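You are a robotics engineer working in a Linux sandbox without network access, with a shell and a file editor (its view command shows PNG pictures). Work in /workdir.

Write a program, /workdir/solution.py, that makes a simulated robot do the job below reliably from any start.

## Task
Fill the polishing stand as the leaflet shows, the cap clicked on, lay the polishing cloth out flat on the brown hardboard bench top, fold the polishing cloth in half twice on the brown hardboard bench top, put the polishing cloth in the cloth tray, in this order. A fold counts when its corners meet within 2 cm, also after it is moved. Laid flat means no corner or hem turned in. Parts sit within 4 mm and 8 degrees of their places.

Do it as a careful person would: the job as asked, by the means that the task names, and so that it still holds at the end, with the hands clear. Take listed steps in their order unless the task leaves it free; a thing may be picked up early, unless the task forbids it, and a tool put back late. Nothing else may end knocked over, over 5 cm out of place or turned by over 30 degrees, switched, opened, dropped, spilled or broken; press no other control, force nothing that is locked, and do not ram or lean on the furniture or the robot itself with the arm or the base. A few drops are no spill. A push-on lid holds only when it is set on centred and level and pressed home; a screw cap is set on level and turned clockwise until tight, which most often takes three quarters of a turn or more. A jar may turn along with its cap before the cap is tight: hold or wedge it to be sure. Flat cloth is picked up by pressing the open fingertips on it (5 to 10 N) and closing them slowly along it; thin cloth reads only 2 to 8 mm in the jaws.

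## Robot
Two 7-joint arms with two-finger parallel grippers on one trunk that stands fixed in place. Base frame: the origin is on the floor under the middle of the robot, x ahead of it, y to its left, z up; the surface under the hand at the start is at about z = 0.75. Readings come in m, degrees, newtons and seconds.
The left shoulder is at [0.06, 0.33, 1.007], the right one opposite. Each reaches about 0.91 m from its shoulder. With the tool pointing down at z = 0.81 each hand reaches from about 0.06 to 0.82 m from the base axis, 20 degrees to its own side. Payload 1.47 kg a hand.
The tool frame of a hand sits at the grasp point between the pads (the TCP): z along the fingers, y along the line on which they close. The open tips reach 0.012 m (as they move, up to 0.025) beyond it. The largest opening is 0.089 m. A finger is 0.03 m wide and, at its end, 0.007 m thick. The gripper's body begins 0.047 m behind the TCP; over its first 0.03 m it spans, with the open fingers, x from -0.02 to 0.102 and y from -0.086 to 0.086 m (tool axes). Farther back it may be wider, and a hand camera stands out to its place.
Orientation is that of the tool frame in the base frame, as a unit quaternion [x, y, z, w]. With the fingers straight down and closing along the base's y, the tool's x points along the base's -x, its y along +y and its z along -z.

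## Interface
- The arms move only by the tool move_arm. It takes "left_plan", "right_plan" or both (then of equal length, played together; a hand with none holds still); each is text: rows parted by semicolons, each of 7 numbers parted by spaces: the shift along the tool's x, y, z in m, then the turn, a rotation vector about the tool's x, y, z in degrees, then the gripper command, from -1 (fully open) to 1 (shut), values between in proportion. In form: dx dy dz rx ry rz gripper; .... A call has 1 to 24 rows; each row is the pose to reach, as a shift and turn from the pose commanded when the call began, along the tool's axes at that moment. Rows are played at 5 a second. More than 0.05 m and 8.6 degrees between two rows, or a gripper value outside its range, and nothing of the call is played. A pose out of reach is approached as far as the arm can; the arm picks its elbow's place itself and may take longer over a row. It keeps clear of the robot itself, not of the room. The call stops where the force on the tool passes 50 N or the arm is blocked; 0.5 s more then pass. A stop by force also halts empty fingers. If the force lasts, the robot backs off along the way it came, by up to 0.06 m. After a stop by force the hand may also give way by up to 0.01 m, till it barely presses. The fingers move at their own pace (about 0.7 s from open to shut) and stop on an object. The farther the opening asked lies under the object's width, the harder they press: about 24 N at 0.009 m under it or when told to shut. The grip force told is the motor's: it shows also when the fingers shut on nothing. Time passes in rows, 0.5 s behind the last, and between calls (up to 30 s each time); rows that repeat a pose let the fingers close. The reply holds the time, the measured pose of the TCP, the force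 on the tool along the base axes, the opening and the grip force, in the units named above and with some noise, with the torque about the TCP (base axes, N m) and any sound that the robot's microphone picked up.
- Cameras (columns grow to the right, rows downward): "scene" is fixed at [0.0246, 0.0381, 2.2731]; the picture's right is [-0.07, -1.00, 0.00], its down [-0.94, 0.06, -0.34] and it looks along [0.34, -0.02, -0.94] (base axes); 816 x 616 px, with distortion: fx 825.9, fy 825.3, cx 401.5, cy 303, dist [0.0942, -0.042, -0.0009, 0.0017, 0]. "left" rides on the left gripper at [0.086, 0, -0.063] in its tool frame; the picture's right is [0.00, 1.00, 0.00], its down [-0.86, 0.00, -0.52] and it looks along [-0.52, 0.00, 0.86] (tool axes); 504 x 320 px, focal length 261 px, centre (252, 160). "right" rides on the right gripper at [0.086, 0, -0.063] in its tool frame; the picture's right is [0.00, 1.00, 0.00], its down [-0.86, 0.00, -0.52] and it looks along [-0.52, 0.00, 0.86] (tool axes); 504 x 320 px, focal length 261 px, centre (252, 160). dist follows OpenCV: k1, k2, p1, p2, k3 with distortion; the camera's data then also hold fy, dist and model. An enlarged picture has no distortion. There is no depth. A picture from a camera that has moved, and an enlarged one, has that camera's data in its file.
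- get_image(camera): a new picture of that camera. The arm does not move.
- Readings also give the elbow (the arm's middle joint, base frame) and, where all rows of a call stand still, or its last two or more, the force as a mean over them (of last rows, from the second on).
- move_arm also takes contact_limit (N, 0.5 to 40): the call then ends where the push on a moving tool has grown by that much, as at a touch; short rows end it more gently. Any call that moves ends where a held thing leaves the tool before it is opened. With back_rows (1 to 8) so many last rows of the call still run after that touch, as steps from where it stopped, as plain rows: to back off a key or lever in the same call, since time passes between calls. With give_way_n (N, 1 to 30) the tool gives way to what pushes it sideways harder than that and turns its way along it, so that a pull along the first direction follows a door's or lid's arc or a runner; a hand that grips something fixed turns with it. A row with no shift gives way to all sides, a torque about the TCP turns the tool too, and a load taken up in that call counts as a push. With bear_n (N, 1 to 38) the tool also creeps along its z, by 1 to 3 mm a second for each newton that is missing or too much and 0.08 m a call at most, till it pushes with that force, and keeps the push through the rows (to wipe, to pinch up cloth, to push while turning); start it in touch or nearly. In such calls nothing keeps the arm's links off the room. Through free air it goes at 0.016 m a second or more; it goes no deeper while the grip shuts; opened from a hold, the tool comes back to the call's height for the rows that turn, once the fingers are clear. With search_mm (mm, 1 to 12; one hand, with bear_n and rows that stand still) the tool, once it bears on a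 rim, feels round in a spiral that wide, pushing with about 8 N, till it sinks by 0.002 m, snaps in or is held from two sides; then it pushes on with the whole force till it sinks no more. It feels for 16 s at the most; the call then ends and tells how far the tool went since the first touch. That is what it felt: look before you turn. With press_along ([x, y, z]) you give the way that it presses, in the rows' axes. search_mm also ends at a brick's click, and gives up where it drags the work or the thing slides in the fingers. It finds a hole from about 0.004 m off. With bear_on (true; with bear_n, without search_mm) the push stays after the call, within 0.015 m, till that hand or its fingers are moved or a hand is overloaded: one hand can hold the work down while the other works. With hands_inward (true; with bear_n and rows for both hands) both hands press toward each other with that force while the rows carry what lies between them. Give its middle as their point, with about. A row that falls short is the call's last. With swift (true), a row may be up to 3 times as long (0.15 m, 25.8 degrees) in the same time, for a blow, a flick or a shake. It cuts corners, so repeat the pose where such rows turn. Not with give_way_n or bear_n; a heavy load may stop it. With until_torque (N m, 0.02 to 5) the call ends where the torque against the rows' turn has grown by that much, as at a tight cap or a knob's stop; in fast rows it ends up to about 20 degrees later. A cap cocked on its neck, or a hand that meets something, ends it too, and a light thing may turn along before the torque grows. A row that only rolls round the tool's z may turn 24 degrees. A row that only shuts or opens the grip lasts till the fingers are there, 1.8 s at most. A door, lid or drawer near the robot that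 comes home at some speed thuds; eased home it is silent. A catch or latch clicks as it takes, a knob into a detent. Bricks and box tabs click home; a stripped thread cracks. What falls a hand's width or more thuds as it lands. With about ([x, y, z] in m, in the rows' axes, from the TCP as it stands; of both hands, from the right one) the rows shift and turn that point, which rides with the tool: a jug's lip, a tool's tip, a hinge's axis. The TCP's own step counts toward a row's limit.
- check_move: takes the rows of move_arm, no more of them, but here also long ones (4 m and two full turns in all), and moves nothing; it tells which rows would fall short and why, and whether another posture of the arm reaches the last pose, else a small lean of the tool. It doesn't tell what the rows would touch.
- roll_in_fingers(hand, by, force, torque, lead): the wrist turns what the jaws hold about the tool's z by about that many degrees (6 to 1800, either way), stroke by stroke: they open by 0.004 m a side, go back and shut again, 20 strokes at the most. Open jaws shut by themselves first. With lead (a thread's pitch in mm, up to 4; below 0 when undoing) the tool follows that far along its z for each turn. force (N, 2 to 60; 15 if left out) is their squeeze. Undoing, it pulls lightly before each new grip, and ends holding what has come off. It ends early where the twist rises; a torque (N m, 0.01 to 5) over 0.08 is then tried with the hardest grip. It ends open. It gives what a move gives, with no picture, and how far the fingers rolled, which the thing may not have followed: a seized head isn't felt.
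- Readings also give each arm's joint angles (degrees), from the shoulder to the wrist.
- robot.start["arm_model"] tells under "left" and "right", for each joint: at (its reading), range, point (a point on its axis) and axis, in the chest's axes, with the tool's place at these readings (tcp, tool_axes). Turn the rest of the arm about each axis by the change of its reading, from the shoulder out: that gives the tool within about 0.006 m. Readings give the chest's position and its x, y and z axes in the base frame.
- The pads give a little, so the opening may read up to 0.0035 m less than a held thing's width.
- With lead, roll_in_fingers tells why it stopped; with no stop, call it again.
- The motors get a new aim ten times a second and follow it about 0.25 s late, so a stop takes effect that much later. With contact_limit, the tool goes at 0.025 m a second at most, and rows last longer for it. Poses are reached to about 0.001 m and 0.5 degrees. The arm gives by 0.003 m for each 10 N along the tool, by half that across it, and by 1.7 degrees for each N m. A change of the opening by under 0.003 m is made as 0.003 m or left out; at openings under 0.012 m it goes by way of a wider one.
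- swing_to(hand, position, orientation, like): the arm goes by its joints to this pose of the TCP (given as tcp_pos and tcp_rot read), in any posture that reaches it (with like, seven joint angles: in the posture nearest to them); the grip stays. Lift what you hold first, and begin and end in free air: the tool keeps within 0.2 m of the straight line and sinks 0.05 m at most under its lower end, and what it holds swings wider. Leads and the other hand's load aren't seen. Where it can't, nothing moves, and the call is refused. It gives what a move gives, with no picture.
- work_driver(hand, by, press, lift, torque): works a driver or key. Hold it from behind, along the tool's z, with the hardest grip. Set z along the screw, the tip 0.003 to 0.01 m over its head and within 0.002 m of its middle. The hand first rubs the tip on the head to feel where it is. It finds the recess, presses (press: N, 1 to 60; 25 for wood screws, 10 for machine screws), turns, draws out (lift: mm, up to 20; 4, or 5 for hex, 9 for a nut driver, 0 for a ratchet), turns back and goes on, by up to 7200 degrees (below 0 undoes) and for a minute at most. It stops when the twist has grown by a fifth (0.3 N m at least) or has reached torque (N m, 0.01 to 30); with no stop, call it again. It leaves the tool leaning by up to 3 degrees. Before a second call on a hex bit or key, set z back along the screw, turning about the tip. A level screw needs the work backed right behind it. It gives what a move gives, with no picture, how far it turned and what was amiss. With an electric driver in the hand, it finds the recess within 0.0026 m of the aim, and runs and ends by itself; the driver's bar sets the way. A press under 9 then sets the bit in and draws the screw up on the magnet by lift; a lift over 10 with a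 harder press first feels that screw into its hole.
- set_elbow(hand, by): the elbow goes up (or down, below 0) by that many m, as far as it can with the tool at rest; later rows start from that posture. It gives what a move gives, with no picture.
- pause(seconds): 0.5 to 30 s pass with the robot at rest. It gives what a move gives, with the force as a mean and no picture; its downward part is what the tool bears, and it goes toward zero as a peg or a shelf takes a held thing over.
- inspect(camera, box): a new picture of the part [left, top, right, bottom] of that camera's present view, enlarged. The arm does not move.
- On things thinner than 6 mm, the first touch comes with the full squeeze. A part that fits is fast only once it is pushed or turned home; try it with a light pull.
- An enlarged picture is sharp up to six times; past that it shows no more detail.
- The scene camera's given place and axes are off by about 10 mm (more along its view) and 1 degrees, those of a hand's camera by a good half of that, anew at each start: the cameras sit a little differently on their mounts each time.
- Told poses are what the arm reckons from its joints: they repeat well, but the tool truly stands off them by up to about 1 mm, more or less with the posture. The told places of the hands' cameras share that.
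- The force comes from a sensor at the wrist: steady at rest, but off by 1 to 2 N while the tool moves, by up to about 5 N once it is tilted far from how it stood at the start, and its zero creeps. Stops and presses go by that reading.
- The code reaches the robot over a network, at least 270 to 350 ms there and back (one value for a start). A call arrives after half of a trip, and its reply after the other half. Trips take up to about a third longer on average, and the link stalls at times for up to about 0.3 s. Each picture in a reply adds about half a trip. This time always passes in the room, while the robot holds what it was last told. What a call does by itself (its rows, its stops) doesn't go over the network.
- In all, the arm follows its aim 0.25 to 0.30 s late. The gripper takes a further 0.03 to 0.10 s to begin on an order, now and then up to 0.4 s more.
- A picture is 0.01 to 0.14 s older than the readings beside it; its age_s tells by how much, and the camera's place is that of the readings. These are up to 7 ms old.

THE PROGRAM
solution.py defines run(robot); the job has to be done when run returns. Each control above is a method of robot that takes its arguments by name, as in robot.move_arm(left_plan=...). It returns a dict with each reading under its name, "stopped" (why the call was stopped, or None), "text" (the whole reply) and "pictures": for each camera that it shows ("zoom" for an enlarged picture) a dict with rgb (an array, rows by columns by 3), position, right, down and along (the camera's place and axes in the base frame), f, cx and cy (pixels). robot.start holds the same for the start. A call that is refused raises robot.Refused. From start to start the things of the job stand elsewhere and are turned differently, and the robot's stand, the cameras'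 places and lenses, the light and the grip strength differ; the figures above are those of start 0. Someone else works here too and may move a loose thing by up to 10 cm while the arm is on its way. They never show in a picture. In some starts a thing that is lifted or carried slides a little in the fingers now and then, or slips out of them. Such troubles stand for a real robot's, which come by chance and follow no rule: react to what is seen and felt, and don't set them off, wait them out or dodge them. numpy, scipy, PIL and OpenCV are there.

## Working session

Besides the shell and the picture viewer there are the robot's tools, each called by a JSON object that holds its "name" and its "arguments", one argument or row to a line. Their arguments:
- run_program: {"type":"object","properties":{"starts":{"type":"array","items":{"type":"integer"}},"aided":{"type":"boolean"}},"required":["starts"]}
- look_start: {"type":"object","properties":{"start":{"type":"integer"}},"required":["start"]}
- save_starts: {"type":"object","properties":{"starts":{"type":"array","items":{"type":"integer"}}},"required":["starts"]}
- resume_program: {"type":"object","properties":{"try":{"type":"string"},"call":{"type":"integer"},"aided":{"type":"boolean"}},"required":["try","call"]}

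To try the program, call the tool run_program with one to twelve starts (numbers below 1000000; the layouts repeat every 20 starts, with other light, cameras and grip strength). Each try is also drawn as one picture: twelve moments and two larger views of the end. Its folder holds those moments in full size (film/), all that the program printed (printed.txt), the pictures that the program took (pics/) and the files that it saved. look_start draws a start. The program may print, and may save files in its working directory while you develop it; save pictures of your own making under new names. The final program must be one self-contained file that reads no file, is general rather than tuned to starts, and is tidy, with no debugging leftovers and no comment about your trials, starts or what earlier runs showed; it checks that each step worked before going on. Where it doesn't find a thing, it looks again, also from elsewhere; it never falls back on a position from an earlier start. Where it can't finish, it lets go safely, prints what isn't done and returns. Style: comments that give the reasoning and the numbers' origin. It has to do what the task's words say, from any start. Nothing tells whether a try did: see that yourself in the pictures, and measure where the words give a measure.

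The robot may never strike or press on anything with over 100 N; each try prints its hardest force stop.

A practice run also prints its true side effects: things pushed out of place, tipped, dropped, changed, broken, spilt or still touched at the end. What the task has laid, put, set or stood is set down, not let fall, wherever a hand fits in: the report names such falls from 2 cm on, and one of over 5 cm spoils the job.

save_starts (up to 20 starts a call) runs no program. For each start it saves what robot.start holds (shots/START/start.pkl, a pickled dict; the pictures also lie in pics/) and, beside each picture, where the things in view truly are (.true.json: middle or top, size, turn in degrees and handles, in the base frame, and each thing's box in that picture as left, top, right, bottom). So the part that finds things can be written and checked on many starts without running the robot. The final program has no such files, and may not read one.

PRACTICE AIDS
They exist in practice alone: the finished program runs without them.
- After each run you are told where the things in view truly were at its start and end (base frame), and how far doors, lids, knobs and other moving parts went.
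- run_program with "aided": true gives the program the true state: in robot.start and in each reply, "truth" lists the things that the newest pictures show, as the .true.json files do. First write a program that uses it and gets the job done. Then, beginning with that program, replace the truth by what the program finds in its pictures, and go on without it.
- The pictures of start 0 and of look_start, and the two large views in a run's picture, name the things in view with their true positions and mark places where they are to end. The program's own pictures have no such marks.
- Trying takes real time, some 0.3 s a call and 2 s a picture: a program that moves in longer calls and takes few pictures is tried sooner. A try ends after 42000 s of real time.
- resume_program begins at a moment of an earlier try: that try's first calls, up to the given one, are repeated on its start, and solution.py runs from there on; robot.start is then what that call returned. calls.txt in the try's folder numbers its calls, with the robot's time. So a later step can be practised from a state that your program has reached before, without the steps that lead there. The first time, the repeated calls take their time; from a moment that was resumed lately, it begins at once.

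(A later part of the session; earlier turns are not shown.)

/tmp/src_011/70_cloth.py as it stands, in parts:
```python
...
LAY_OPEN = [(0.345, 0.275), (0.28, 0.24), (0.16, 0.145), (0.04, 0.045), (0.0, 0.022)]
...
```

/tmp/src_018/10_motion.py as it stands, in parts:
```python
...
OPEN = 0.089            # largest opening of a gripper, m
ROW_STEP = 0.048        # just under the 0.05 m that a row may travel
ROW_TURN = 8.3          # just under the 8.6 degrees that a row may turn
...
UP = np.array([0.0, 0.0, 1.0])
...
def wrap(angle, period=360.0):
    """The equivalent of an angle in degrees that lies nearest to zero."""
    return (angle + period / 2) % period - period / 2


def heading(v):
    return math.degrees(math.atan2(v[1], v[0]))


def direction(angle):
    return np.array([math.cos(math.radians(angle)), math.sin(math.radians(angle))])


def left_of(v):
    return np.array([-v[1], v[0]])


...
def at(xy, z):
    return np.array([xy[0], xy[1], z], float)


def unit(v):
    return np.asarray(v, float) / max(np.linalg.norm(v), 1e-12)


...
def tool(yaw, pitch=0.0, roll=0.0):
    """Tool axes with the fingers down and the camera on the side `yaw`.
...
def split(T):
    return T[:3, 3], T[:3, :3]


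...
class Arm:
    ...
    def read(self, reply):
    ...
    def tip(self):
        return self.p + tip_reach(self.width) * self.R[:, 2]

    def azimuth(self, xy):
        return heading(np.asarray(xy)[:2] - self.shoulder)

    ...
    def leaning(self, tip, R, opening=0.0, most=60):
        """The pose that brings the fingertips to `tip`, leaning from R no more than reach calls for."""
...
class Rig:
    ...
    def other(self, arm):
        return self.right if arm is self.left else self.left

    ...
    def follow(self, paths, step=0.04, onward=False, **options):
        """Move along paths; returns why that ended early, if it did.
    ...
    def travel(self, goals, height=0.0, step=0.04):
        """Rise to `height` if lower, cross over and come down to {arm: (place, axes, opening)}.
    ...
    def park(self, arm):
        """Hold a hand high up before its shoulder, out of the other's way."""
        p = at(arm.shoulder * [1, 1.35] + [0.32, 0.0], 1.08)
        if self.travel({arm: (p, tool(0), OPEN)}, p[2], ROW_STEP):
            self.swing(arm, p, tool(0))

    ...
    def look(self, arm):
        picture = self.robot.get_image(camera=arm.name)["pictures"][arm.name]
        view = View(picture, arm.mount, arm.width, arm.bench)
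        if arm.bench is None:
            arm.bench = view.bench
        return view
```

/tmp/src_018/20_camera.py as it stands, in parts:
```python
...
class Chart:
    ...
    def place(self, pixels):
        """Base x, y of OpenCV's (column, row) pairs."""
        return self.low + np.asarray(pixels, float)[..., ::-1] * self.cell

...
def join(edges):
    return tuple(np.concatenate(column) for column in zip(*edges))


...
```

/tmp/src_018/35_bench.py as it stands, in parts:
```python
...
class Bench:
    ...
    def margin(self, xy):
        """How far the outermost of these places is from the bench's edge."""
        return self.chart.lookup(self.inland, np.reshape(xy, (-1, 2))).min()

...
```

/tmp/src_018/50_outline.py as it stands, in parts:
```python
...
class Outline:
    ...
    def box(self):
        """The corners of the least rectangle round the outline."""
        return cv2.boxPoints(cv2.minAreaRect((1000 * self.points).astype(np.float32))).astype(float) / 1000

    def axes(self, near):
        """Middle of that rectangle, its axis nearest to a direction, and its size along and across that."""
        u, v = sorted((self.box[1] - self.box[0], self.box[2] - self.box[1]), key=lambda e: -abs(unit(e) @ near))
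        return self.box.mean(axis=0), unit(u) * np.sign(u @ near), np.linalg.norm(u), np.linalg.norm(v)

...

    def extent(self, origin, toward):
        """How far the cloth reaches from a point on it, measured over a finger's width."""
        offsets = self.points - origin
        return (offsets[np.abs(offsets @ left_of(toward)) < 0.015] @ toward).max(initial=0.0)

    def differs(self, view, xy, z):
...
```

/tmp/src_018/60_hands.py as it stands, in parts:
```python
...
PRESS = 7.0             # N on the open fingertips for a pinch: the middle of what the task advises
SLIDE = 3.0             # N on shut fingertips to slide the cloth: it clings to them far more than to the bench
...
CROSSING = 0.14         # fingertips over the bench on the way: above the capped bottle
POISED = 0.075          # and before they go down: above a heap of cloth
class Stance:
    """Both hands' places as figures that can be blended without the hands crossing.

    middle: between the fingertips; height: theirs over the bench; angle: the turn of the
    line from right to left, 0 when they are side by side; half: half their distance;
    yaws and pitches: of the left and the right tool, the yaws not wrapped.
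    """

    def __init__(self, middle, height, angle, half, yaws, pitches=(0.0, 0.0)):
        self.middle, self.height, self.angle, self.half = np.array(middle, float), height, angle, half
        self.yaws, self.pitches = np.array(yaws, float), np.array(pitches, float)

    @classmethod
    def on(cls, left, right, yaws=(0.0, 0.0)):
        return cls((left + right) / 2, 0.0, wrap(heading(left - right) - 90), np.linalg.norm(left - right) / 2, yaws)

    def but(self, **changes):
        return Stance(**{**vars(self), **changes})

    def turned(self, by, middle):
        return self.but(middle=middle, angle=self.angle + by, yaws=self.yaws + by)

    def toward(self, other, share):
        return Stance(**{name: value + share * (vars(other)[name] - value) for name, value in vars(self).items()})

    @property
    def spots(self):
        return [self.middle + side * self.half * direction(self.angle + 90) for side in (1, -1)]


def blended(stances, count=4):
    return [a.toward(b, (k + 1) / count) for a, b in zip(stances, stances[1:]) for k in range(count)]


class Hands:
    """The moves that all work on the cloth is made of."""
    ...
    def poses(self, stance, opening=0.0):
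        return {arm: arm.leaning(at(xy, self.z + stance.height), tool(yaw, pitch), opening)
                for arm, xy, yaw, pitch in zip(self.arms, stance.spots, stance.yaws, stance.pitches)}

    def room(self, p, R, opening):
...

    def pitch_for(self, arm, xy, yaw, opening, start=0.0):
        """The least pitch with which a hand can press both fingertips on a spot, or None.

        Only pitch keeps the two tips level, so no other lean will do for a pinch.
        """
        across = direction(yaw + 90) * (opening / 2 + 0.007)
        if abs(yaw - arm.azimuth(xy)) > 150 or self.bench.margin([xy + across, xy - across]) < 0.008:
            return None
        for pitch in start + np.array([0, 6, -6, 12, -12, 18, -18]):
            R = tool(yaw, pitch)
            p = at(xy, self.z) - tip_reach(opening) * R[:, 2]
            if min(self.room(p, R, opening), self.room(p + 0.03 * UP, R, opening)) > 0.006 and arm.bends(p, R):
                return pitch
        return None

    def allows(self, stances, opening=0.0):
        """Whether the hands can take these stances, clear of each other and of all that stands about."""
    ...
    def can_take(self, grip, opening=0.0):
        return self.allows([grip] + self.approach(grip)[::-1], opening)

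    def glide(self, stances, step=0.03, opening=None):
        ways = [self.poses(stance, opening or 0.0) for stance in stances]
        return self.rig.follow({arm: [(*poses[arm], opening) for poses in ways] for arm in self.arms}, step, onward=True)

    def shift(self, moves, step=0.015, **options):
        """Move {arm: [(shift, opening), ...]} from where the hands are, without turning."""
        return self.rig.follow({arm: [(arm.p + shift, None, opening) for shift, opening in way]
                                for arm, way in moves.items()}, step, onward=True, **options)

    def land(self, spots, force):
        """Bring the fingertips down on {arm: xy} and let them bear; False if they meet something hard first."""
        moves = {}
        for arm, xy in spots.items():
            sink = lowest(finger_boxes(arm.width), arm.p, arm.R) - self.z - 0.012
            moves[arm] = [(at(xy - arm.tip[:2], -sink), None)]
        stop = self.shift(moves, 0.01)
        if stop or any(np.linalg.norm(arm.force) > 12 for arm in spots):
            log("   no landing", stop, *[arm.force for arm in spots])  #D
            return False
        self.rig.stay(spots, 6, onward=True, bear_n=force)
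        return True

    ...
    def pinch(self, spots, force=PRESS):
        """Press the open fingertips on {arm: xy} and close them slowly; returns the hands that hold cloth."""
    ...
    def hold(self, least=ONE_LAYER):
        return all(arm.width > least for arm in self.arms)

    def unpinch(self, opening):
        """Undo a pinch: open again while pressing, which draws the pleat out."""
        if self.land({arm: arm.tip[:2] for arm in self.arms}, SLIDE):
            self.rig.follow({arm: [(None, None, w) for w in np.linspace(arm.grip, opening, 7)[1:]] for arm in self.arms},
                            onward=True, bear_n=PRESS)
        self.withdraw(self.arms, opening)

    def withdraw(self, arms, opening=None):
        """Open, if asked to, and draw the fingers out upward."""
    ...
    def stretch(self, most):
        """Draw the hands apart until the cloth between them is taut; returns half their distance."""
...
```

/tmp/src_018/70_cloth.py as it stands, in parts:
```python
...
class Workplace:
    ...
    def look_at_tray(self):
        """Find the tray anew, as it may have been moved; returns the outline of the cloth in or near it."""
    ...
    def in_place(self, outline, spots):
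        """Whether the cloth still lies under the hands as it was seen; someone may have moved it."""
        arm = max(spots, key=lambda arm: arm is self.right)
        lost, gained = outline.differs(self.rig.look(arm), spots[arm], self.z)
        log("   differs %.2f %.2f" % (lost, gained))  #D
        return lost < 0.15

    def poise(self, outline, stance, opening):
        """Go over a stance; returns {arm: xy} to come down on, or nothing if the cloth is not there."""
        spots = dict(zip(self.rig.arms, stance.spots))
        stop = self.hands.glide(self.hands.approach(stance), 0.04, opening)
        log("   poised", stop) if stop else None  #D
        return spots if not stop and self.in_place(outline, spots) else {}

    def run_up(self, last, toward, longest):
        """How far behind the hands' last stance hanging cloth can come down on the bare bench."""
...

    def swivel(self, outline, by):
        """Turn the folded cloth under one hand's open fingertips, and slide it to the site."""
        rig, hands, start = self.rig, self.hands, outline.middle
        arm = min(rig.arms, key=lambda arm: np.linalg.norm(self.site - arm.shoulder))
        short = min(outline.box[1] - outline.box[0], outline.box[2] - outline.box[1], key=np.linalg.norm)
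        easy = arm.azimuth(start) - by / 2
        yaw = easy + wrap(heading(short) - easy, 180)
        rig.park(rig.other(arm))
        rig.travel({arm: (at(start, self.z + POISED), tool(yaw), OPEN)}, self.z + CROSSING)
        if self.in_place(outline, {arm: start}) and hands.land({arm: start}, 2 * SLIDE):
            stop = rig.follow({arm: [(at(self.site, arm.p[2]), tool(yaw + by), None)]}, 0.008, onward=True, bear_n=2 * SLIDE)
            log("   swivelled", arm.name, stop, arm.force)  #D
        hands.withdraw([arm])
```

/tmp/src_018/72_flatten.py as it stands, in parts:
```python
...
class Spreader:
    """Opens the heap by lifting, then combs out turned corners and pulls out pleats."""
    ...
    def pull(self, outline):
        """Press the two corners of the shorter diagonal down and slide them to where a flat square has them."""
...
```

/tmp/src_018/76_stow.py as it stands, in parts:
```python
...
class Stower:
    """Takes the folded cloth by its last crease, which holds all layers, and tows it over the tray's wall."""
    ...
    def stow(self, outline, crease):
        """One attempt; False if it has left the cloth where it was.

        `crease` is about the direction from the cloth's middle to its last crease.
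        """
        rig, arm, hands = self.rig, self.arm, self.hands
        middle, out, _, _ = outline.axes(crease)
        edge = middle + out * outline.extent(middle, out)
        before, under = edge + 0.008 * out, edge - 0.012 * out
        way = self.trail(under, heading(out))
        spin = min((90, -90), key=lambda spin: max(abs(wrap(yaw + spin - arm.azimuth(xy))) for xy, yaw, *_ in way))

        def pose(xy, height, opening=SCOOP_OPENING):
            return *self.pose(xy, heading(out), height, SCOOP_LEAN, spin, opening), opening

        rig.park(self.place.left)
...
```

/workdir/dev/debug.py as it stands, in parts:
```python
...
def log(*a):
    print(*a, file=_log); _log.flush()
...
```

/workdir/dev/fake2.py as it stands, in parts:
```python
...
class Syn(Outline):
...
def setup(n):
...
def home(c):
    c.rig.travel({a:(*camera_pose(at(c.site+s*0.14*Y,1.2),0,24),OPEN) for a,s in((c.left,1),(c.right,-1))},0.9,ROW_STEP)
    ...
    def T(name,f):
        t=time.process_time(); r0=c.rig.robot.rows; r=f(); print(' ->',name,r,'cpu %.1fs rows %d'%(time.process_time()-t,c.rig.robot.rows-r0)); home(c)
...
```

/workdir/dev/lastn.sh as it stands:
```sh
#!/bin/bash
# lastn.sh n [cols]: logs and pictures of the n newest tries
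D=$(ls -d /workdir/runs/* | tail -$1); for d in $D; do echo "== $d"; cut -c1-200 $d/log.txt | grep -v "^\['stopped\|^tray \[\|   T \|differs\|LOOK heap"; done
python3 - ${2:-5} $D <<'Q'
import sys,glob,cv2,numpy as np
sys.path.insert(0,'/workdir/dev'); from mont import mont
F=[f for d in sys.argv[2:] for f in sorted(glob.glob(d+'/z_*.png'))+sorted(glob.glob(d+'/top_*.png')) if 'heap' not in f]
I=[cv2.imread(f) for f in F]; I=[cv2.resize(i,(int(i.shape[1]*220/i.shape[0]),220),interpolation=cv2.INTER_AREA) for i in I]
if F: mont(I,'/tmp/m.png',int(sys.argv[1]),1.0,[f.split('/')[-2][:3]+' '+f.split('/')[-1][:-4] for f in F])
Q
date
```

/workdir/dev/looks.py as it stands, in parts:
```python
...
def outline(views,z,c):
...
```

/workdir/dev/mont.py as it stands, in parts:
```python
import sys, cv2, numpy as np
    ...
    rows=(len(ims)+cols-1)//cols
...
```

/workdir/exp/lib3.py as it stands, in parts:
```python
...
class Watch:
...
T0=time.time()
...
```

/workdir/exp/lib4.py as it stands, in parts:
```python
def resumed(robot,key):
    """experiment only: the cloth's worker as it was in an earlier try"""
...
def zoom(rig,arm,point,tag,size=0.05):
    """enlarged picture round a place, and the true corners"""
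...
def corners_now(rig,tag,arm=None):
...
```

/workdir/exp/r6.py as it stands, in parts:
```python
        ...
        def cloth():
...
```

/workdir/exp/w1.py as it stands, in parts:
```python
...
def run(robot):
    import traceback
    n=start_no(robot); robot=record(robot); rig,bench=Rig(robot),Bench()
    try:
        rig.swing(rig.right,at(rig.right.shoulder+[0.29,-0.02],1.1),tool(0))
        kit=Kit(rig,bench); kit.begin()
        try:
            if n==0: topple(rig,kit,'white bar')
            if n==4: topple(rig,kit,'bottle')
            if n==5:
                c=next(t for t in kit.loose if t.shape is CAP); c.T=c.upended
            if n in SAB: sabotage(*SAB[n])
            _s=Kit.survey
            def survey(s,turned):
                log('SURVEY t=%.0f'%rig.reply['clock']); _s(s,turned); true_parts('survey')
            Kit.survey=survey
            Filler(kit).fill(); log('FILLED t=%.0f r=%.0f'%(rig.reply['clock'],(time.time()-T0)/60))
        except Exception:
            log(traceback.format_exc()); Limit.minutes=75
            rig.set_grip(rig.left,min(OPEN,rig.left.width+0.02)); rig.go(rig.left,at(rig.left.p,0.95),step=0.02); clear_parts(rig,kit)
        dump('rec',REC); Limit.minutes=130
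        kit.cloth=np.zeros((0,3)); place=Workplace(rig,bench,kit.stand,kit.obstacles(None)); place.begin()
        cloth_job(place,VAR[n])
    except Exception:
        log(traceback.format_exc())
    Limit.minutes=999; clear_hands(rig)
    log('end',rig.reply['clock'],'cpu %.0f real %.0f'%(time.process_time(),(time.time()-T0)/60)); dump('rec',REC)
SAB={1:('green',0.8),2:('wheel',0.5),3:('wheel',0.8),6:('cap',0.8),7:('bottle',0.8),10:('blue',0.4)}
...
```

```bash
cd /workdir && cat > /tmp/d2.py <<'E'
import glob,re
for d in sorted(glob.glob('/workdir/runs/01[18]_*')):
    L=open(d+'/log.txt').read().split('\n')
    looks=[i for i,l in enumerate(L) if l.startswith('LOOK') and 'n=' in l]
    for a,b in zip(looks,looks[1:]):
        f=[l for l in L[a:b] if l.startswith('  pull')]
        if f:
            g=lambda i:re.search(r'area.*?diag \d+ \d+',L[i]).group(0)[5:]+' /T'+(re.search(r'diag( \d+ \d+)',L[i+1]).group(1) if 'TRUE' in L[i+1] else '')
            print(d[-7:],g(a),f[0][6:],'->',g(b))
E
python3 /tmp/d2.py; sed -n '/n=267/,+1p' runs/018_start2/log.txt | cut -c1-200
```

```text
_start0 0.963 sides 311 284 302 320 diag 437 423 /T 441 418  [19.  6.] [ -1. -10.] -> 1.007 sides 319 312 304 309 diag 440 439 /T 443 434
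_start1 0.976 sides 302 307 307 307 diag 440 424 /T 439 424  [-8.  9.] [10. -9.] -> 1.003 sides 310 310 309 306 diag 434 438 /T 442 435
start10 0.888 sides 309 256 289 292 diag 408 402 /T 410 397  [12. 17.] [-31.  -8.] -> 0.988 sides 314 301 304 308 diag 430 438 /T 431 430
start10 0.988 sides 314 301 304 308 diag 430 438 /T 431 430  [-7.  3.] [10. -7.] -> 1.006 sides 318 310 305 313 diag 443 437 /T 444 430
start11 0.922 sides 280 307 291 298 diag 415 417 /T 400 389  [-11.  19.] [  6. -13.] -> 0.944 sides 289 317 291 315 diag 439 419 /T 398 416
start11 0.944 sides 289 317 291 315 diag 439 419 /T 398 416  [ 5. 17.] [ -4. -18.] -> 0.964 sides 294 315 295 319 diag 429 436 /T 419 405
start11 1.017 sides 301 310 312 316 diag 443 433 /T 442 425  [3. 4.] [ -6. -10.] -> 1.025 sides 309 316 315 317 diag 445 444 /T 442 435
_start3 0.909 sides 270 313 312 311 diag 449 402 /T 440 399  [12. 11.] [-12. -33.] -> 1.009 sides 308 316 314 318 diag 448 440 /T 443 437
_start3 1.009 sides 308 316 314 318 diag 448 440 /T 443 437  [1. 3.] [-2. -6.] -> 1.012 sides 311 315 314 315 diag 448 440 /T 443 438
_start4 0.993 sides 290 306 301 307 diag 427 425 /T 426 407  [-8.  6.] [14. -7.] -> 0.999 sides 312 290 311 302 diag 433 427 /T 426 417
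_start4 0.894 sides 274 287 302 308 diag 413 414 /T 410 410  [-5. 22.] [16. -8.] -> 0.936 sides 301 308 313 279 diag 419 430 /T 427 417
_start4 0.936 sides 301 308 313 279 diag 419 430 /T 427 417  [5. 7.] [-11. -21.] -> 1.009 sides 316 314 313 304 diag 447 435 /T 431 443
_start4 0.800 sides 312 269 306 221 diag 380 407 /T 321 395  [14. 28.] [-14. -52.] -> 0.733 sides 287 272 308 228 diag 400 376 /T 353 362
_start4 0.780 sides 317 245 292 253 diag 408 378 /T 367 343  [-16.  39.] [  3. -42.] -> 0.756 sides 314 246 295 254 diag 381 407 /T 341 374
_start4 0.824 sides 311 249 297 275 diag 409 393 /T 383 356  [-13.  25.] [  6. -37.] -> 0.781 sides 312 245 296 274 diag 395 403 /T 367 367
_start4 0.781 sides 312 245 296 274 diag 395 403 /T 367 367  [18. 35.] [ -8. -22.] -> 0.820 sides 318 252 307 278 diag 428 390 /T 403 349
_start4 0.820 sides 318 252 307 278 diag 428 390 /T 403 349  [-10.  28.] [  4. -40.] -> 0.790 sides 313 247 299 277 diag 401 403 /T 375 363
_start5 0.996 sides 311 298 308 305 diag 434 430 /T 435 430  [7. 6.] [-10.  -5.] -> 1.006 sides 312 301 309 311 diag 436 436 /T 436 434
_start5 1.006 sides 312 301 309 311 diag 436 436 /T 436 434  [-4.  3.] [ 8. -4.] -> 1.009 sides 313 303 311 309 diag 438 436 /T 438 434
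_start5 1.007 sides 302 309 306 313 diag 432 438 /T 439 430  [7. 5.] [-9. -3.] -> 1.010 sides 305 309 309 313 diag 436 438 /T 439 434
_start5 1.010 sides 305 309 309 313 diag 436 438 /T 439 434  [5. 4.] [-7. -3.] -> 1.014 sides 304 311 311 313 diag 438 438 /T 439 437
_start7 0.828 sides 291 257 316 264 diag 386 413 /T 413 384  [ 6. 35.] [-19. -32.] -> 0.869 sides 300 256 317 282 diag 402 415 /T 414 400
_start7 0.869 sides 300 256 317 282 diag 402 415 /T 414 400  [ 3. 33.] [-11. -20.] -> 0.866 sides 283 300 255 318 diag 415 403 /T 414 400
_start8 0.854 sides 319 185 310 316 diag 380 413 /T 377 411  [36. 65.] [-9. -4.] -> 0.788 sides 307 166 307 320 diag 390 377 /T 384 376
_start8 0.788 sides 307 166 307 320 diag 390 377 /T 384 376  [-11.   4.] [ -9. -79.] -> 1.004 sides 318 293 313 318 diag 435 443 /T 430 442
_start8 1.004 sides 318 293 313 318 diag 435 443 /T 430 442  [ 8. 12.] [-2. -1.] -> 1.010 sides 318 300 311 319 diag 440 442 /T 436 442
_start8 0.991 sides 318 319 293 309 diag 435 441 /T 437 432  [14. -1.] [-2. -5.] -> 0.996 sides 319 317 292 312 diag 435 442 /T 437 433
_start8 0.996 sides 319 317 292 312 diag 435 442 /T 437 433  [14. -0.] [-1. -4.] -> 1.000 sides 317 319 293 312 diag 437 441 /T 437 435
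_start9 0.888 sides 276 309 285 304 diag 444 384 /T 436 351  [-27.  19.] [ 31. -17.] -> 0.924 sides 304 272 307 314 diag 418 428 /T 424 383
_start9 0.924 sides 304 272 307 314 diag 418 428 /T 424 383  [-3.  9.] [24. -8.] -> 0.893 sides 304 269 306 316 diag 419 425 /T 419 383
_start9 0.961 sides 283 311 311 310 diag 429 430 /T 425 425  [-5. 17.] [ 4. -3.] -> 0.963 sides 283 313 313 309 diag 434 428 /T 429 425
LOOK comb t=576 n=267 r=34 area 1.011 sides 310 312 309 317 diag 433 449 box 321 319 wav 6 whole True flat True flaws 1.6 1.0 0.5 1.0
  TRUE open 0.99 top 7 sides 310 312 307 316 diag 448 432 at [[154, 165, 1], [161, -145, 1], [-150, -164, 1], [-161, 143, 1]]
```

```bash
cd /workdir && python3 - <<'E'
import re
def sub(f,a,b):
    s=open(f).read(); assert a in s,(f,a[:50]); open(f,'w').write(s.replace(a,b,1))
f='src/60_hands.py'
sub(f,'''        return {arm: arm.leaning(at(xy, self.z + stance.height), tool(yaw, pitch), opening)
                for arm, xy, yaw, pitch in zip(self.arms, stance.spots, stance.yaws, stance.pitches)}
''','''        heights = self.z + stance.height + FINGER_HALF * np.abs(np.sin(np.radians(stance.pitches)))
        return {arm: arm.leaning(at(xy, z), tool(yaw, pitch), opening)
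                for arm, xy, z, yaw, pitch in zip(self.arms, stance.spots, heights, stance.yaws, stance.pitches)}
''')
sub(f,"height: theirs over the bench;","height: their lowest edge's over the bench;\n   ")
sub(f,"angle: the turn of the\n    line from right to left, 0 when they are side by side; half: half their distance;\n    yaws and pitches: of the left and the right tool, the yaws not wrapped.","angle: the turn of the line from right to left, 0 when they are side by side;\n    half: half their distance; yaws and pitches: of the left and the right tool, the yaws not wrapped.")
sub(f,'''    def pitch_for(self, arm, xy, yaw, opening, start=0.0):
        """The least pitch with which''','''    def pitch_for(self, arm, xy, yaw, opening, pitches=(0, 6, -6, 12, -12, 18, -18)):
        """The first pitch with which''')
sub(f,"for pitch in start + np.array([0, 6, -6, 12, -12, 18, -18]):","for pitch in pitches:")
sub(f,'''            moves[arm] = [(at(xy - arm.tip[:2], -sink), None)]
''','''            # The last 0.01 m go along the fingers.
            moves[arm] = [(at(xy - arm.tip[:2] + 0.01 * arm.R[:2, 2] / arm.R[2, 2], -sink), None)]
''')
sub('src/10_motion.py','ROW_STEP = 0.048','FINGER_HALF = 0.015     # half a finger\'s width\nROW_STEP = 0.048')
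sub('src/50_outline.py','''    def extent(self, origin, toward):
        """How far the cloth reaches from a point on it, measured over a finger's width."""
        offsets = self.points - origin
        return (offsets[np.abs(offsets @ left_of(toward)) < 0.015] @ toward).max(initial=0.0)
''','''    def extent(self, origin, toward, width, percentile=50):
        """How far the cloth reaches from a point on it, measured over some width."""
        ahead, aside = (self.points - origin) @ toward, (self.points - origin) @ left_of(toward)
        ahead = ahead[(ahead > 0) & (np.abs(aside) < width / 2)]
        return np.percentile(ahead, percentile) if len(ahead) else 0.0
''')
sub('src/76_stow.py','outline.extent(middle, out)','outline.extent(middle, out, 2 * FINGER_HALF, 100)')
f='src/70_cloth.py'
s=open(f).read(); a=s.index('    def swivel(')
open(f,'w').write(s[:a]+'''    def swivel(self, outline, by):
        """Turn the folded cloth under one hand's open fingertips, and slide it to the site."""
        rig, hands, start = self.rig, self.hands, outline.box.mean(axis=0)
        radius = np.linalg.norm(outline.points - start, axis=1).max()
        # It turns where its corners pass the stand and the tray and stay on the bench.
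        pivot = max((self.site + offset for offset in itertools.product(np.arange(-0.06, 0.065, 0.01), repeat=2)),
                    key=lambda xy: min(self.fixtures.query(xy)[0], self.bench.margin(xy) + 0.01, radius + 0.015)
                    - 0.05 * np.linalg.norm(xy - self.site))
        arm = min(rig.arms, key=lambda arm: np.linalg.norm(self.site - arm.shoulder))
        short = min(outline.box[1] - outline.box[0], outline.box[2] - outline.box[1], key=np.linalg.norm)
        easy = arm.azimuth(start) - by / 2
        yaw = easy + wrap(heading(short) - easy, 180)
        rig.park(rig.other(arm))
        rig.travel({arm: (at(start, self.z + POISED), tool(yaw), OPEN)}, self.z + CROSSING)
        if self.in_place(outline, {arm: start}) and hands.land({arm: start}, 2 * SLIDE):
            way = [(pivot, 0), (pivot, by), (self.site, by)]
            stop = rig.follow({arm: [(at(xy, arm.p[2]), tool(yaw + turned), None) for xy, turned in way]}, 0.01,
                              onward=True, bear_n=2 * SLIDE)
            log("   swivelled", arm.name, "%.0f" % by, pivot - self.site, stop, arm.force)  #D
        hands.withdraw([arm])
''')
E
cat > src/74_fold.py <<'E'
# ----------------------------------------------------------------------------
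# Folding the cloth
# ----------------------------------------------------------------------------

LAY_FOLDED = [(0.23, 0.165), (0.23, 0.145), (0.15, 0.11), (0.03, 0.035), (0.0, 0.016)]     # like LAY_OPEN


class Fold:
    """How a fold is made.

    opening, force: of the pinch; bias: how far beyond the middle line it is made; and for each
    hand, insets: of the fingers' outer edge from the cloth's, leans: of the wrist, away from the cloth.
    """

    def __init__(self, opening, force, bias, insets, leans):
        self.opening, self.force, self.bias, self.insets, self.leans = opening, force, bias, insets, leans


# Laid toward the robot, the upper half takes the inner bend and comes out about 0.017 m longer; each
# millimetre of bias takes two off that. The first fold leaves the lower hem 0.009 m proud, because a
# pinch from above holds only the upper of two layers, while the lower one carries the upper with it.
ANY_LEAN = (0, 3, -3, 7, -7, 12, -12, 18, -18)
FIRST = Fold(0.05, PRESS, 0.014, (0.004, 0.004), (ANY_LEAN, ANY_LEAN))
SECOND = Fold(0.05, PRESS, 0.007, (0.0, 0.006), ((24, 20, 28), (12, 6, 18, 0)))


class Folder:
    """Folds by pinching both ends of a middle line, lifting so that the halves hang, and laying them to one side."""

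    def __init__(self, place):
        self.place, self.hands, self.rig = place, place.hands, place.rig

    def grips(self, outline, fold):
        """The ways to take the middle line that runs from right to left, the easiest first."""
        middles = (outline.quad + np.roll(outline.quad, -1, axis=0)) / 2
        k = max(range(4), key=lambda k: unit(middles[k] - middles[k - 2])[1])
        along = unit(middles[k] - middles[k - 2])
        middle = (middles[k] + middles[k - 2]) / 2 - fold.bias * left_of(along)
        hands = []
        for arm, out, inset, leans in zip(self.rig.arms, (along, -along), fold.insets, fold.leans):
            xy = middle + out * (outline.extent(middle, out, fold.opening + 0.014) - inset - FINGER_HALF)
            hands.append([])
            # The camera is on the outer side or over the cloth.
            for inward, (rank, lean) in itertools.product((-1, 1), enumerate(leans)):
                yaw = heading(along) - 90 - 90 * inward * np.sign(out[1])
                if self.hands.pitch_for(arm, xy, yaw, fold.opening, [inward * lean]) is not None:
                    hands[-1].append((rank + abs(yaw - arm.azimuth(xy)) / 40, xy + out * FINGER_HALF * (1 - direction(lean)[0]),
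                                      yaw, inward * lean))
        for left, right in sorted(itertools.product(*hands), key=lambda pair: pair[0][0] + pair[1][0]):
            _, spots, yaws, pitches = zip(left, right)
            yield Stance.on(*spots, yaws).but(pitches=pitches)

    def plan(self, outline, fold):
        """The grip and the stances that lay the cloth down; None if there is no way."""
        for grip in itertools.islice(self.grips(outline, fold), 60):
            last = grip.turned(-grip.angle, self.place.site - 0.06 * X)
            start = self.place.run_up(last, -X, LAY_FOLDED[0][0])
            lay = [last.but(middle=last.middle + min(far, start) * X, height=height) for far, height in LAY_FOLDED]
            lay = blended([grip.but(height=0.17), lay[0]], 3) + lay[1:]
            if start > 0.16 and self.hands.can_take(grip, fold.opening) and self.hands.allows(lay):
                log("  fold angle %.0f to 0 start %.3f" % (grip.angle, start), grip.yaws, grip.pitches, *grip.spots)  #D
                return grip, lay
        log("  no way to fold")  #D
        return None

    def fold(self, outline, fold):
        """One attempt at a fold, whose crease then faces the robot; False if the cloth has to lie otherwise for it."""
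        hands, plan = self.hands, self.plan(outline, fold)
        if plan is None:
            return False
        grip, lay = plan
        spots = self.place.poise(outline, grip, fold.opening)
        if not spots:
            hands.withdraw(self.rig.arms)
            return True
        hands.pinch(spots, fold.force)
        if hands.hold():
            hands.glide([grip.but(height=0.03), grip.but(height=0.06)], 0.012)
            log("   lifted", *[arm.width for arm in self.rig.arms])  #D
        if not hands.hold():
            hands.unpinch(fold.opening)
            return True
        hands.glide([grip.but(height=0.17)], 0.015)
        half = hands.stretch(2 * grip.half + 0.008)
        stop = hands.glide([stance.but(half=half) for stance in lay], 0.018)
        log("   laid", stop, *[arm.width for arm in self.rig.arms])  #D
        # The trailing fingers stay while the grip opens, then push the standing crease over as they leave.
        hands.shift({arm: [(at(-0.015 * X, 0.002), 0.03), (at(-0.03 * X, 0.004), None), (at(-0.06 * X, 0.004), None)]
                     for arm in self.rig.arms}, 0.01)
        hands.withdraw(self.rig.arms)
        return True
E
cat > exp/r7.py <<'E'
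def pop_variant():
    L=open('/workdir/dev/queue.txt').read().strip().split('\n'); open('/workdir/dev/queue.txt','w').write('\n'.join(L[1:])+'\n'); log('VARIANT',L[0]); return eval('dict(%s)'%L[0])
def spy(c):
    rig=c.rig; L,R=rig.arms; pinch,stretch,land=Hands.pinch,Hands.stretch,Hands.land
    def show(tag):
        for a in rig.arms: zoom(rig,a,a.tip+0.01*UP,tag+a.name[0],0.04)
    def p(s,*a):
        r=pinch(s,*a); show('pinch'); return r
    def l(s,*a):
        r=land(s,*a); zoom(rig,L,L.tip,'land',0.045); return r
    def st(s,*a):
        r=stretch(s,*a); corners_now(rig,'hang'); return r
    Hands.pinch,Hands.stretch,Hands.land=p,st,l
    def undo(): Hands.pinch,Hands.stretch,Hands.land=pinch,stretch,land
    return undo
def result(): log('RESULT %.0f'%(1000*spatial.distance.pdist(Watch.C).max()))
def run(robot):
    import traceback
    try:
        v=pop_variant(); g=v.get
        c=resumed(robot,g('key','018_2')); rig=c.rig; fo=Folder(c)
        for k,x in g('first',{}).items(): setattr(FIRST,k,x)
        for k,x in g('second',{}).items(): setattr(SECOND,k,x)
        o=c.look()
        if g('pull',1): Spreader(c).pull(o); o=c.look()
        fo.fold(o,FIRST); o=c.look()
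        Watch.tag='turn'; c.swivel(o,wrap(-90-heading(o.axes(-X)[1]))); o=c.look()
        undo=spy(c); fo.fold(o,SECOND); undo(); o=c.look(); result()
        if g('stow',1) and o.share<0.31:
            to=c.tray.T[:2,3]-c.site; Watch.tag='turn'; c.swivel(o,wrap(heading(to)-heading(o.axes(-X)[1]))); o=c.look(); result()
            Stower(c).stow(o,to); c.look_at_tray(); result()
    except Exception:
        log(traceback.format_exc())
    log('wall',time.time()-T0)
E
echo "pull=1" > dev/queue.txt
python3 dev/build.py exp/lib3.py exp/lib4.py exp/r7.py && cat dev/fake2.py | head -60; cat /tmp/smoke3.py; sed -n 1,200p src/35_bench.py | grep -n "def margin" -A8
```

```text
"""kinematic dry run with a synthetic cloth outline: checks planning for every layout"""
import sys,os,pickle,time
exec(open('/workdir/dev/load.py').read())
log=print
from scipy.spatial.transform import Rotation as Ro
class Fake:
    class Refused(Exception): pass
    def __init__(s,n):
        s.start=pickle.load(open('/workdir/shots/%d/start.pkl'%n,'rb')); s.s=dict(s.start); s.s.update(stopped=None,text=''); s.rows=0
    def move_arm(s,**k):
        for a in('left','right'):
            if a+'_plan' in k:
                rows=np.array([[float(x) for x in r.split()] for r in k[a+'_plan'].split(';')]); prev=np.zeros(7)
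                for r in rows:
                    assert np.linalg.norm(r[:3]-prev[:3])<=0.05 and np.degrees((Ro.from_rotvec(np.radians(r[3:6]))*Ro.from_rotvec(np.radians(prev[3:6])).inv()).magnitude())<=8.6 and abs(r[6])<=1,(r,prev); prev=r
                R=Ro.from_quat(s.s[a+'_tcp_rot']); s.s[a+'_tcp_pos']=s.s[a+'_tcp_pos']+R.apply(r[:3]); s.s[a+'_tcp_rot']=(R*Ro.from_rotvec(np.radians(r[3:6]))).as_quat()
                s.s[a+'_width']=max(0.005,(1-r[6])/2*0.089)
        s.rows+=len(rows)+4
        return dict(s.s)
class Syn(Outline):
    def __init__(o,c,hx,hy,yaw):
        ch=Chart(c-0.4,c+0.4,0.001); P=c+rectangle([0,0],hx,hy,0)[:,:2]@turn(UP,yaw)[:2,:2].T
        class V:
            clear=1.0
            def mask(v,k): return 0.0
            def sample(v,im,pts):
                m=cv2.fillConvexPoly(np.zeros(ch.shape,np.float32),(ch.pixel(P)*16).round().astype(np.int32),1,shift=4)
                v.k=getattr(v,'k',0)+1
                return np.ones(ch.shape,np.float32) if v.k==1 else 1-m
        Outline.__init__(o,[V()],ch,0.75)
def setup(n):
    b,t,_=pickle.load(open('/workdir/dev/layouts.pkl','rb'))[n]; b=np.array(b[:2])
    rig=Rig(Fake(n)); bench=Bench(); P=bench.chart.points(0)
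    bench.top=((np.abs(P[...,0]-b[0])<0.37)&(np.abs(P[...,1]-b[1])<0.64)).astype(np.uint8); bench.inland=cv2.distanceTransform(np.pad(bench.top,1),cv2.DIST_L2,5)[1:-1,1:-1]*0.002
    stand=Thing(STAND,frame(at(b+[-0.065,0.335],0.75)))
    leaf=np.array([at(b+[0.03+h/2,y],0.75+h) for y in np.linspace(0.07,0.52,45) for h in np.arange(0,0.27,0.01)])
    bench.leaflet=leaf; c=Workplace(rig,bench,stand,np.concatenate([stand.cloud,moved(stand.T@frame(at(RING,0.02)),BOTTLE.cloud),leaf]))
    global find_fixture
    find_fixture=lambda *a:(frame(at(t['centre'],0.75),turn(UP,t['yaw'])),1.0)
    c.find_tray([]); c.choose_site(); c.in_place=lambda *a:True
    return c
def home(c):
    c.rig.travel({a:(*camera_pose(at(c.site+s*0.14*Y,1.2),0,24),OPEN) for a,s in((c.left,1),(c.right,-1))},0.9,ROW_STEP)
if __name__=='__main__':
  for n in map(int,sys.argv[1:]):
    print('=====',n); c=setup(n); home(c); o=Syn(c.site,0.156,0.156,3); sp=Spreader(c); fo=Folder(c); st=Stower(c)
    def T(name,f):
        t=time.process_time(); r0=c.rig.robot.rows; r=f(); print(' ->',name,r,'cpu %.1fs rows %d'%(time.process_time()-t,c.rig.robot.rows-r0)); home(c)
    for spoil in (-1,1):
        sp.spoiled=[c.site+[spoil*0.156,y] for y in(-0.156,0.156)]; T('spread',lambda:sp.spread(o))
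    T('gather',lambda:sp.gather(o))
    for by in (0,90,-90): T('comb%d'%by,lambda:sp.comb(o,by,0.02))
    T('pull',lambda:sp.pull(o))
    o=Syn(np.array([c.edge+0.035+SIDE/2,c.site[1]]),0.156,0.156,2)
    T('fold1',lambda:fo.fold(o,FIRST))
    T('fold2',lambda:fo.fold(Syn(c.site,0.156,0.078,2),SECOND))
    T('stow',lambda:st.stow(Syn(c.site,0.078,0.078,2),-X))
import sys,os,pickle,numpy as np,time
os.chdir('/tmp'); n=int(sys.argv[1])
src=open('/workdir/solution.py').read(); exec(compile(src,'solution.py','exec'))
f2=open('/workdir/dev/fake2.py').read(); exec(f2[f2.index('from scipy.spatial.transform import Rotation as Ro'):f2.index("if __name__")])
log=print
c=setup(n); v=VAR[n]; S=[(0.156,0.156,2),(0.078,0.156,1),(0.156,0.078,1),(0.078,0.078,0),(0.078,0.078,-10)] if v>1 else [(0.156,0.156,2),(0.156,0.078,1),(0.078,0.078,0)]
def look(*a): home(c); return Syn(c.site,*S.pop(0))
c.look=look; c.look_at_tray=lambda:print('tray look')
cloth_job(c,v); print(S)
37:    def margin(self, xy):
38-        """How far the outermost of these places is from the bench's edge."""
39-        return self.chart.lookup(self.inland, np.reshape(xy, (-1, 2))).min()
40-
41-    @property
42-    def clear(self):
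43-        """The part of the top on which things may lie: all but the leaflet's place."""
44-        return self.top * (1 - self.behind)
45-
```

```bash
cd /workdir && cat > dev/t_fold.py <<'E'
import sys,time
f2=open('/workdir/dev/fake2.py').read(); exec(f2[:f2.index("if __name__")])
for n in map(int,sys.argv[1:]):
    print('=====',n); c=setup(n); home(c); fo=Folder(c); t=time.process_time()
    for o,f in((Syn(c.site,0.156,0.156,3),FIRST),(Syn(c.site,0.156,0.156,-25),FIRST),(Syn(c.site,0.156,0.08,2),SECOND)): fo.fold(o,f); home(c)
    c.swivel(Syn(c.site+[0.01,0],0.08,0.156,2),90); print('cpu %.0f'%(time.process_time()-t))
E
cat dev/load.py | head -20; nproc; for n in 0 2 4 5 6 7 8 9 15 16; do (python3 dev/t_fold.py $n > /tmp/tf_$n.txt 2>&1 &) ; done; sleep 45; cat /tmp/tf_*.txt | grep -v "landed\|pinch\|lifted\|taut\|laid\|^site\|^tray" | cut -c1-150
```

```text
import glob,pickle,time,sys,os
sys.path.insert(0,'/workdir/dev')
from mont import mont
for f in sorted(glob.glob('/workdir/src/*.py')): exec(compile(open(f).read(),f,'exec'))
np.set_printoptions(precision=4,suppress=True,linewidth=200)
def things(rec):
    T={}
    for q in rec:
        for t in q['truth']: T[(t['name'],tuple(t.get('centre',t.get('top'))))]=t
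    return list(T.values())
2
===== 0
  fold angle 3 to 0 start 0.230 [-86.9913  93.0087] [0. 0.] [0.5018 0.1425] [ 0.5162 -0.1311]
  fold angle -25 to 0 start 0.230 [65.0005 65.0005] [0. 0.] [0.5655 0.1235] [ 0.4496 -0.1251]
  fold angle 2 to 0 start 0.230 [-88.2179 -88.2179] [ 24. -12.] [0.5    0.0715] [ 0.5039 -0.0541]
   swivelled left 90 [0. 0.] None [0. 0. 0.]
cpu 1
===== 15
  fold angle 3 to 0 start 0.230 [-86.9913  93.0087] [0. 0.] [0.4518 0.1825] [ 0.4662 -0.0911]
  fold angle -25 to 0 start 0.230 [-114.9995   65.0005] [0. 0.] [0.5155 0.1635] [ 0.3996 -0.0851]
  fold angle 2 to 0 start 0.230 [91.7821 91.7821] [-24.  12.] [0.45   0.1115] [ 0.4539 -0.0141]
   swivelled left 90 [ 0.   -0.01] None [0. 0. 0.]
cpu 1
===== 16
  fold angle 3 to 0 start 0.230 [-86.9913  93.0087] [0. 0.] [0.4518 0.3225] [0.4662 0.0489]
  fold angle -25 to 0 start 0.230 [-114.9995   65.0005] [0. 0.] [0.5155 0.3035] [0.3996 0.0549]
  fold angle 2 to 0 start 0.230 [91.7821 91.7821] [-24.  12.] [0.45   0.2515] [0.4539 0.1259]
   swivelled left 90 [0. 0.] None [0. 0. 0.]
cpu 1
===== 2
  fold angle 3 to 0 start 0.230 [-86.9913  93.0087] [0. 0.] [0.4518 0.1925] [ 0.4662 -0.0811]
  fold angle -25 to 0 start 0.230 [65.0005 65.0005] [0. 0.] [0.5155 0.1735] [ 0.3996 -0.0751]
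  fold angle 2 to 0 start 0.230 [91.7821 91.7821] [-24.  12.] [0.45   0.1215] [ 0.4539 -0.0041]
   swivelled left 90 [0. 0.] None [0. 0. 0.]
cpu 1
===== 4
  fold angle 3 to 0 start 0.230 [-86.9913  93.0087] [0. 0.] [0.5518 0.2025] [ 0.5662 -0.0711]
  fold angle -25 to 0 start 0.230 [65.0005 65.0005] [0. 0.] [0.6155 0.1835] [ 0.4996 -0.0651]
  fold angle 2 to 0 start 0.230 [91.7821 91.7821] [-24.  12.] [0.55   0.1315] [0.5539 0.0059]
   swivelled left 90 [0. 0.] None [0. 0. 0.]
cpu 1
===== 5
  fold angle 3 to 0 start 0.230 [-86.9913  93.0087] [0. 0.] [0.5018 0.1775] [ 0.5162 -0.0961]
  fold angle -25 to 0 start 0.230 [-114.9995   65.0005] [0. 0.] [0.5655 0.1585] [ 0.4496 -0.0901]
  fold angle 2 to 0 start 0.230 [91.7821 91.7821] [-24.  12.] [0.5    0.1065] [ 0.5039 -0.0191]
   swivelled left 90 [0. 0.] None [0. 0. 0.]
cpu 1
===== 6
  fold angle 3 to 0 start 0.230 [93.0087 93.0087] [0. 0.] [0.5318 0.3675] [0.5462 0.0939]
  fold angle -25 to 0 start 0.230 [65.0005 65.0005] [0. 0.] [0.5955 0.3485] [0.4796 0.0999]
  fold angle 2 to 0 start 0.230 [91.7821 91.7821] [-24.  12.] [0.53   0.2965] [0.5339 0.1709]
   swivelled left 90 [0. 0.] None [0. 0. 0.]
cpu 2
===== 7
  fold angle 3 to 0 start 0.230 [-86.9913  93.0087] [0. 0.] [0.4518 0.3425] [0.4662 0.0689]
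  fold angle -25 to 0 start 0.230 [65.0005 65.0005] [0. 0.] [0.5155 0.3235] [0.3996 0.0749]
  fold angle 2 to 0 start 0.230 [91.7821 91.7821] [-24.  12.] [0.45   0.2715] [0.4539 0.1459]
   swivelled left 90 [0. 0.] None [0. 0. 0.]
cpu 1
===== 8
  fold angle 3 to 0 start 0.230 [93.0087 93.0087] [0. 0.] [0.5318 0.3675] [0.5462 0.0939]
  fold angle -25 to 0 start 0.230 [65.0005 65.0005] [0. 0.] [0.5955 0.3485] [0.4796 0.0999]
  fold angle 2 to 0 start 0.230 [91.7821 91.7821] [-24.  12.] [0.53   0.2965] [0.5339 0.1709]
   swivelled left 90 [0.   0.01] None [0. 0. 0.]
cpu 2
===== 9
  fold angle 3 to 0 start 0.230 [-86.9913  93.0087] [0. 0.] [0.5018 0.3425] [0.5162 0.0689]
  fold angle -25 to 0 start 0.230 [-114.9995   65.0005] [0. 0.] [0.5655 0.3235] [0.4496 0.0749]
  fold angle 2 to 0 start 0.230 [91.7821 91.7821] [-24.  12.] [0.5    0.2715] [0.5039 0.1459]
   swivelled left 90 [-0.04  0.01] None [0. 0. 0.]
cpu 2
```

{"name": "resume_program", "arguments": {
  "try": "018_start2",
  "call": 267,
  "aided": true
}}

```text
start 2: the program ran to its end; ended at 832 s after 122 calls; force stops 0; side effects: none; picture: runs/033_start2/film.png
truly, at the start (base frame, m): compound bar middle [0.384, 0.306, 0.78], turned 156.0 degrees; compound bar middle [0.293, 0.133, 0.78], turned -13.0 degrees; compound bar middle [0.417, 0.435, 0.78], turned -173.0 degrees; compound bar middle [0.439, 0.339, 0.78], turned 47.0 degrees; felt wheel middle [0.284, 0.351, 0.76], turned 2.0 degrees; felt wheel middle [0.262, 0.441, 0.76], turned 70.0 degrees; felt wheel middle [0.357, 0.238, 0.76], turned 174.0 degrees; felt wheel middle [0.421, 0.231, 0.76], turned 72.0 degrees; alloy polish middle [0.274, 0.597, 0.795], turned 76.0 degrees; polish cap middle [0.362,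 0.391, 0.758], turned -22.0 degrees; polishing cloth middle [0.411, 0.026, 0.769], its own corners [[0.511, 0.065, 0.751], [0.498, -0.041, 0.751], [0.397, -0.094, 0.751], [0.267, 0.09, 0.751]], 34% lying open; brown hardboard bench top top [0.6, 0.06, 0.75], turned -90.0 degrees; polish tray top [0.493, -0.309, 0.754], turned -114.0 degrees; cloth tray middle [0.493, -0.309, 0.765], turned -114.0 degrees; polishing stand middle [0.535, 0.395, 0.769], turned -90.0 degrees; leaflet middle [0.741, 0.331, 0.883], turned -96.0 degrees
truly, at the end (base frame, m): compound bar middle [0.572, 0.489, 0.788], turned 178.0 degrees; compound bar middle [0.571, 0.446, 0.788], turned 179.0 degrees; compound bar middle [0.57, 0.404, 0.788], turned -92.0 degrees; compound bar middle [0.569, 0.363, 0.788], turned 179.0 degrees; felt wheel middle [0.505, 0.482, 0.768], turned 10.0 degrees; felt wheel middle [0.5, 0.319, 0.768], turned 88.0 degrees; felt wheel middle [0.505, 0.428, 0.768], turned -173.0 degrees; felt wheel middle [0.503, 0.374, 0.768], turned 127.0 degrees; alloy polish middle [0.565, 0.313, 0.803], turned -35.0 degrees; polish cap middle [0.565, 0.313, 0.844], turned -35.0 degrees; polishing cloth middle [0.494, -0.301, 0.758], its own corners [[0.452, -0.223, 0.755], [0.461, -0.224, 0.761], [0.421, -0.206, 0.756], [0.42, -0.211, 0.755]], 30% lying open; brown hardboard bench top top [0.6, 0.06, 0.75], turned -90.0 degrees; polish tray top [0.493, -0.309, 0.754], turned -114.0 degrees; cloth tray middle [0.493, -0.309, 0.765], turned -114.0 degrees; polishing stand middle [0.538, 0.399, 0.769], turned -92.0 degrees; leaflet middle [0.741, 0.331, 0.883], turned -96.0 degrees
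```

```bash
cd /workdir && bash dev/lastn.sh 1 5; grep "T hang" $(ls -d runs/* | tail -1)/log.txt
```

```text
== /workdir/runs/033_start2
VARIANT pull=1
  TRUE open 0.99 top 7 sides 310 312 307 316 diag 448 432 at [[154, 166, 1], [161, -144, 1], [-150, -163, 1], [-161, 144, 1]]
  pull [-3.  7.] [ 6. -6.]
LOOK pull t=595 n=13 r=36 area 1.021 sides 314 314 311 321 diag 440 451 box 319 321 wav 6 whole True flat True flaws 1.5 1.4 1.6 1.4
  TRUE open 1.0 top 7 sides 311 313 311 314 diag 447 437 at [[154, 165, 1], [163, -146, 1], [-150, -163, 1], [-160, 148, 1]]
  fold angle 2 to 0 start 0.230 [-88.3061  91.6939] [0. 0.] [0.4244 0.1882] [ 0.4326 -0.0894]
   landed l h 1.2 F 7 r h 1.6 F 7
   pinch l w 2.3 r w 2.3
   lifted 0.0023 0.0023
   taut at 280 pull 1.4 w 2.3 2.3
   laid None 0.0023 0.0029
LOOK fold t=637 n=28 r=42 area 0.578 sides 314 178 311 177 diag 365 354 box 179 323 wav 9 whole True flat False flaws 1.6 0.9 1.3 1.0
  TRUE open 0.56 top 12 sides 311 38 313 38 diag 322 307 at [[52, 160, 3], [49, -151, 3], [86, -160, 1], [89, 153, 6]]
   swivelled left 90 [0. 0.] None [0.1 1.2 6.3]
LOOK turn t=660 n=38 r=44 area 0.572 sides 319 175 314 178 diag 364 361 box 321 179 wav 3 whole True flat False flaws 0.6 1.0 0.9 1.5
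  TRUE open 0.57 top 12 sides 308 38 309 38 diag 319 303 at [[-156, 55, 3], [152, 43, 3], [162, 80, 1], [-147, 92, 6]]
  fold angle -3 to 0 start 0.230 [87.35 87.35] [-24.  12.] [0.448  0.1303] [ 0.4414 -0.0107]
   landed l h 6.7 F 7 r h 4.4 F 8
   pinch l w 2.3 r w 5.6
   lifted 0.0023 0.0052
   taut at 144 pull 1.4 w 2.3 5.2
   laid None 0.0023 0.0052
LOOK fold t=701 n=58 r=49 area 0.298 sides 176 162 179 159 diag 244 235 box 165 183 wav 6 whole True flat False flaws 2.0 1.1 1.1 1.2
  TRUE open 0.3 top 22 sides 27 48 37 17 diag 40 43 at [[54, 56, 1], [76, 41, 6], [76, 89, 1], [44, 70, 1]]
RESULT 48
   swivelled left 98 [0. 0.] None [0.3 0.7 6. ]
LOOK turn t=724 n=69 r=51 area 0.292 sides 153 183 157 181 diag 238 240 box 185 164 wav 4 whole True flat False flaws 1.3 0.8 1.5 1.6
  TRUE open 0.3 top 22 sides 26 49 37 18 diag 40 43 at [[-62, 44, 1], [-50, 67, 6], [-98, 61, 1], [-75, 32, 1]]
RESULT 49
  scoop h 0.1 w 6.8
  trailed None 0.0068
right mount [ 0.0029  0.0056  0.0018 -0.0036 -0.0062 -0.0018] 323
right mount [ 0.0027  0.0049  0.0023 -0.0051 -0.0058 -0.0024] 396
right mount [ 0.0033  0.0057  0.0019 -0.0034 -0.007  -0.0018] 352
Traceback (most recent call last):
  File "solution.py", line 2867, in run
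    Stower(c).stow(o,to); c.look_at_tray(); result()
                          ~~~~~~~~~~~~~~^^
  File "solution.py", line 2788, in watched_tray
    o=_lat(s)
  File "solution.py", line 2050, in look_at_tray
    self.search_tray()
    ~~~~~~~~~~~~~~~~^^
  File "solution.py", line 2039, in search_tray
    raise Trouble("the tray was not found")
<run_path>.Trouble: the tray was not found

wall 3431.946357011795
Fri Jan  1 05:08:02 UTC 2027
   T hang [[425, 105, 37], [458, 98, 36], [451, 146, 32], [419, 140, 39]] top 0.94
```

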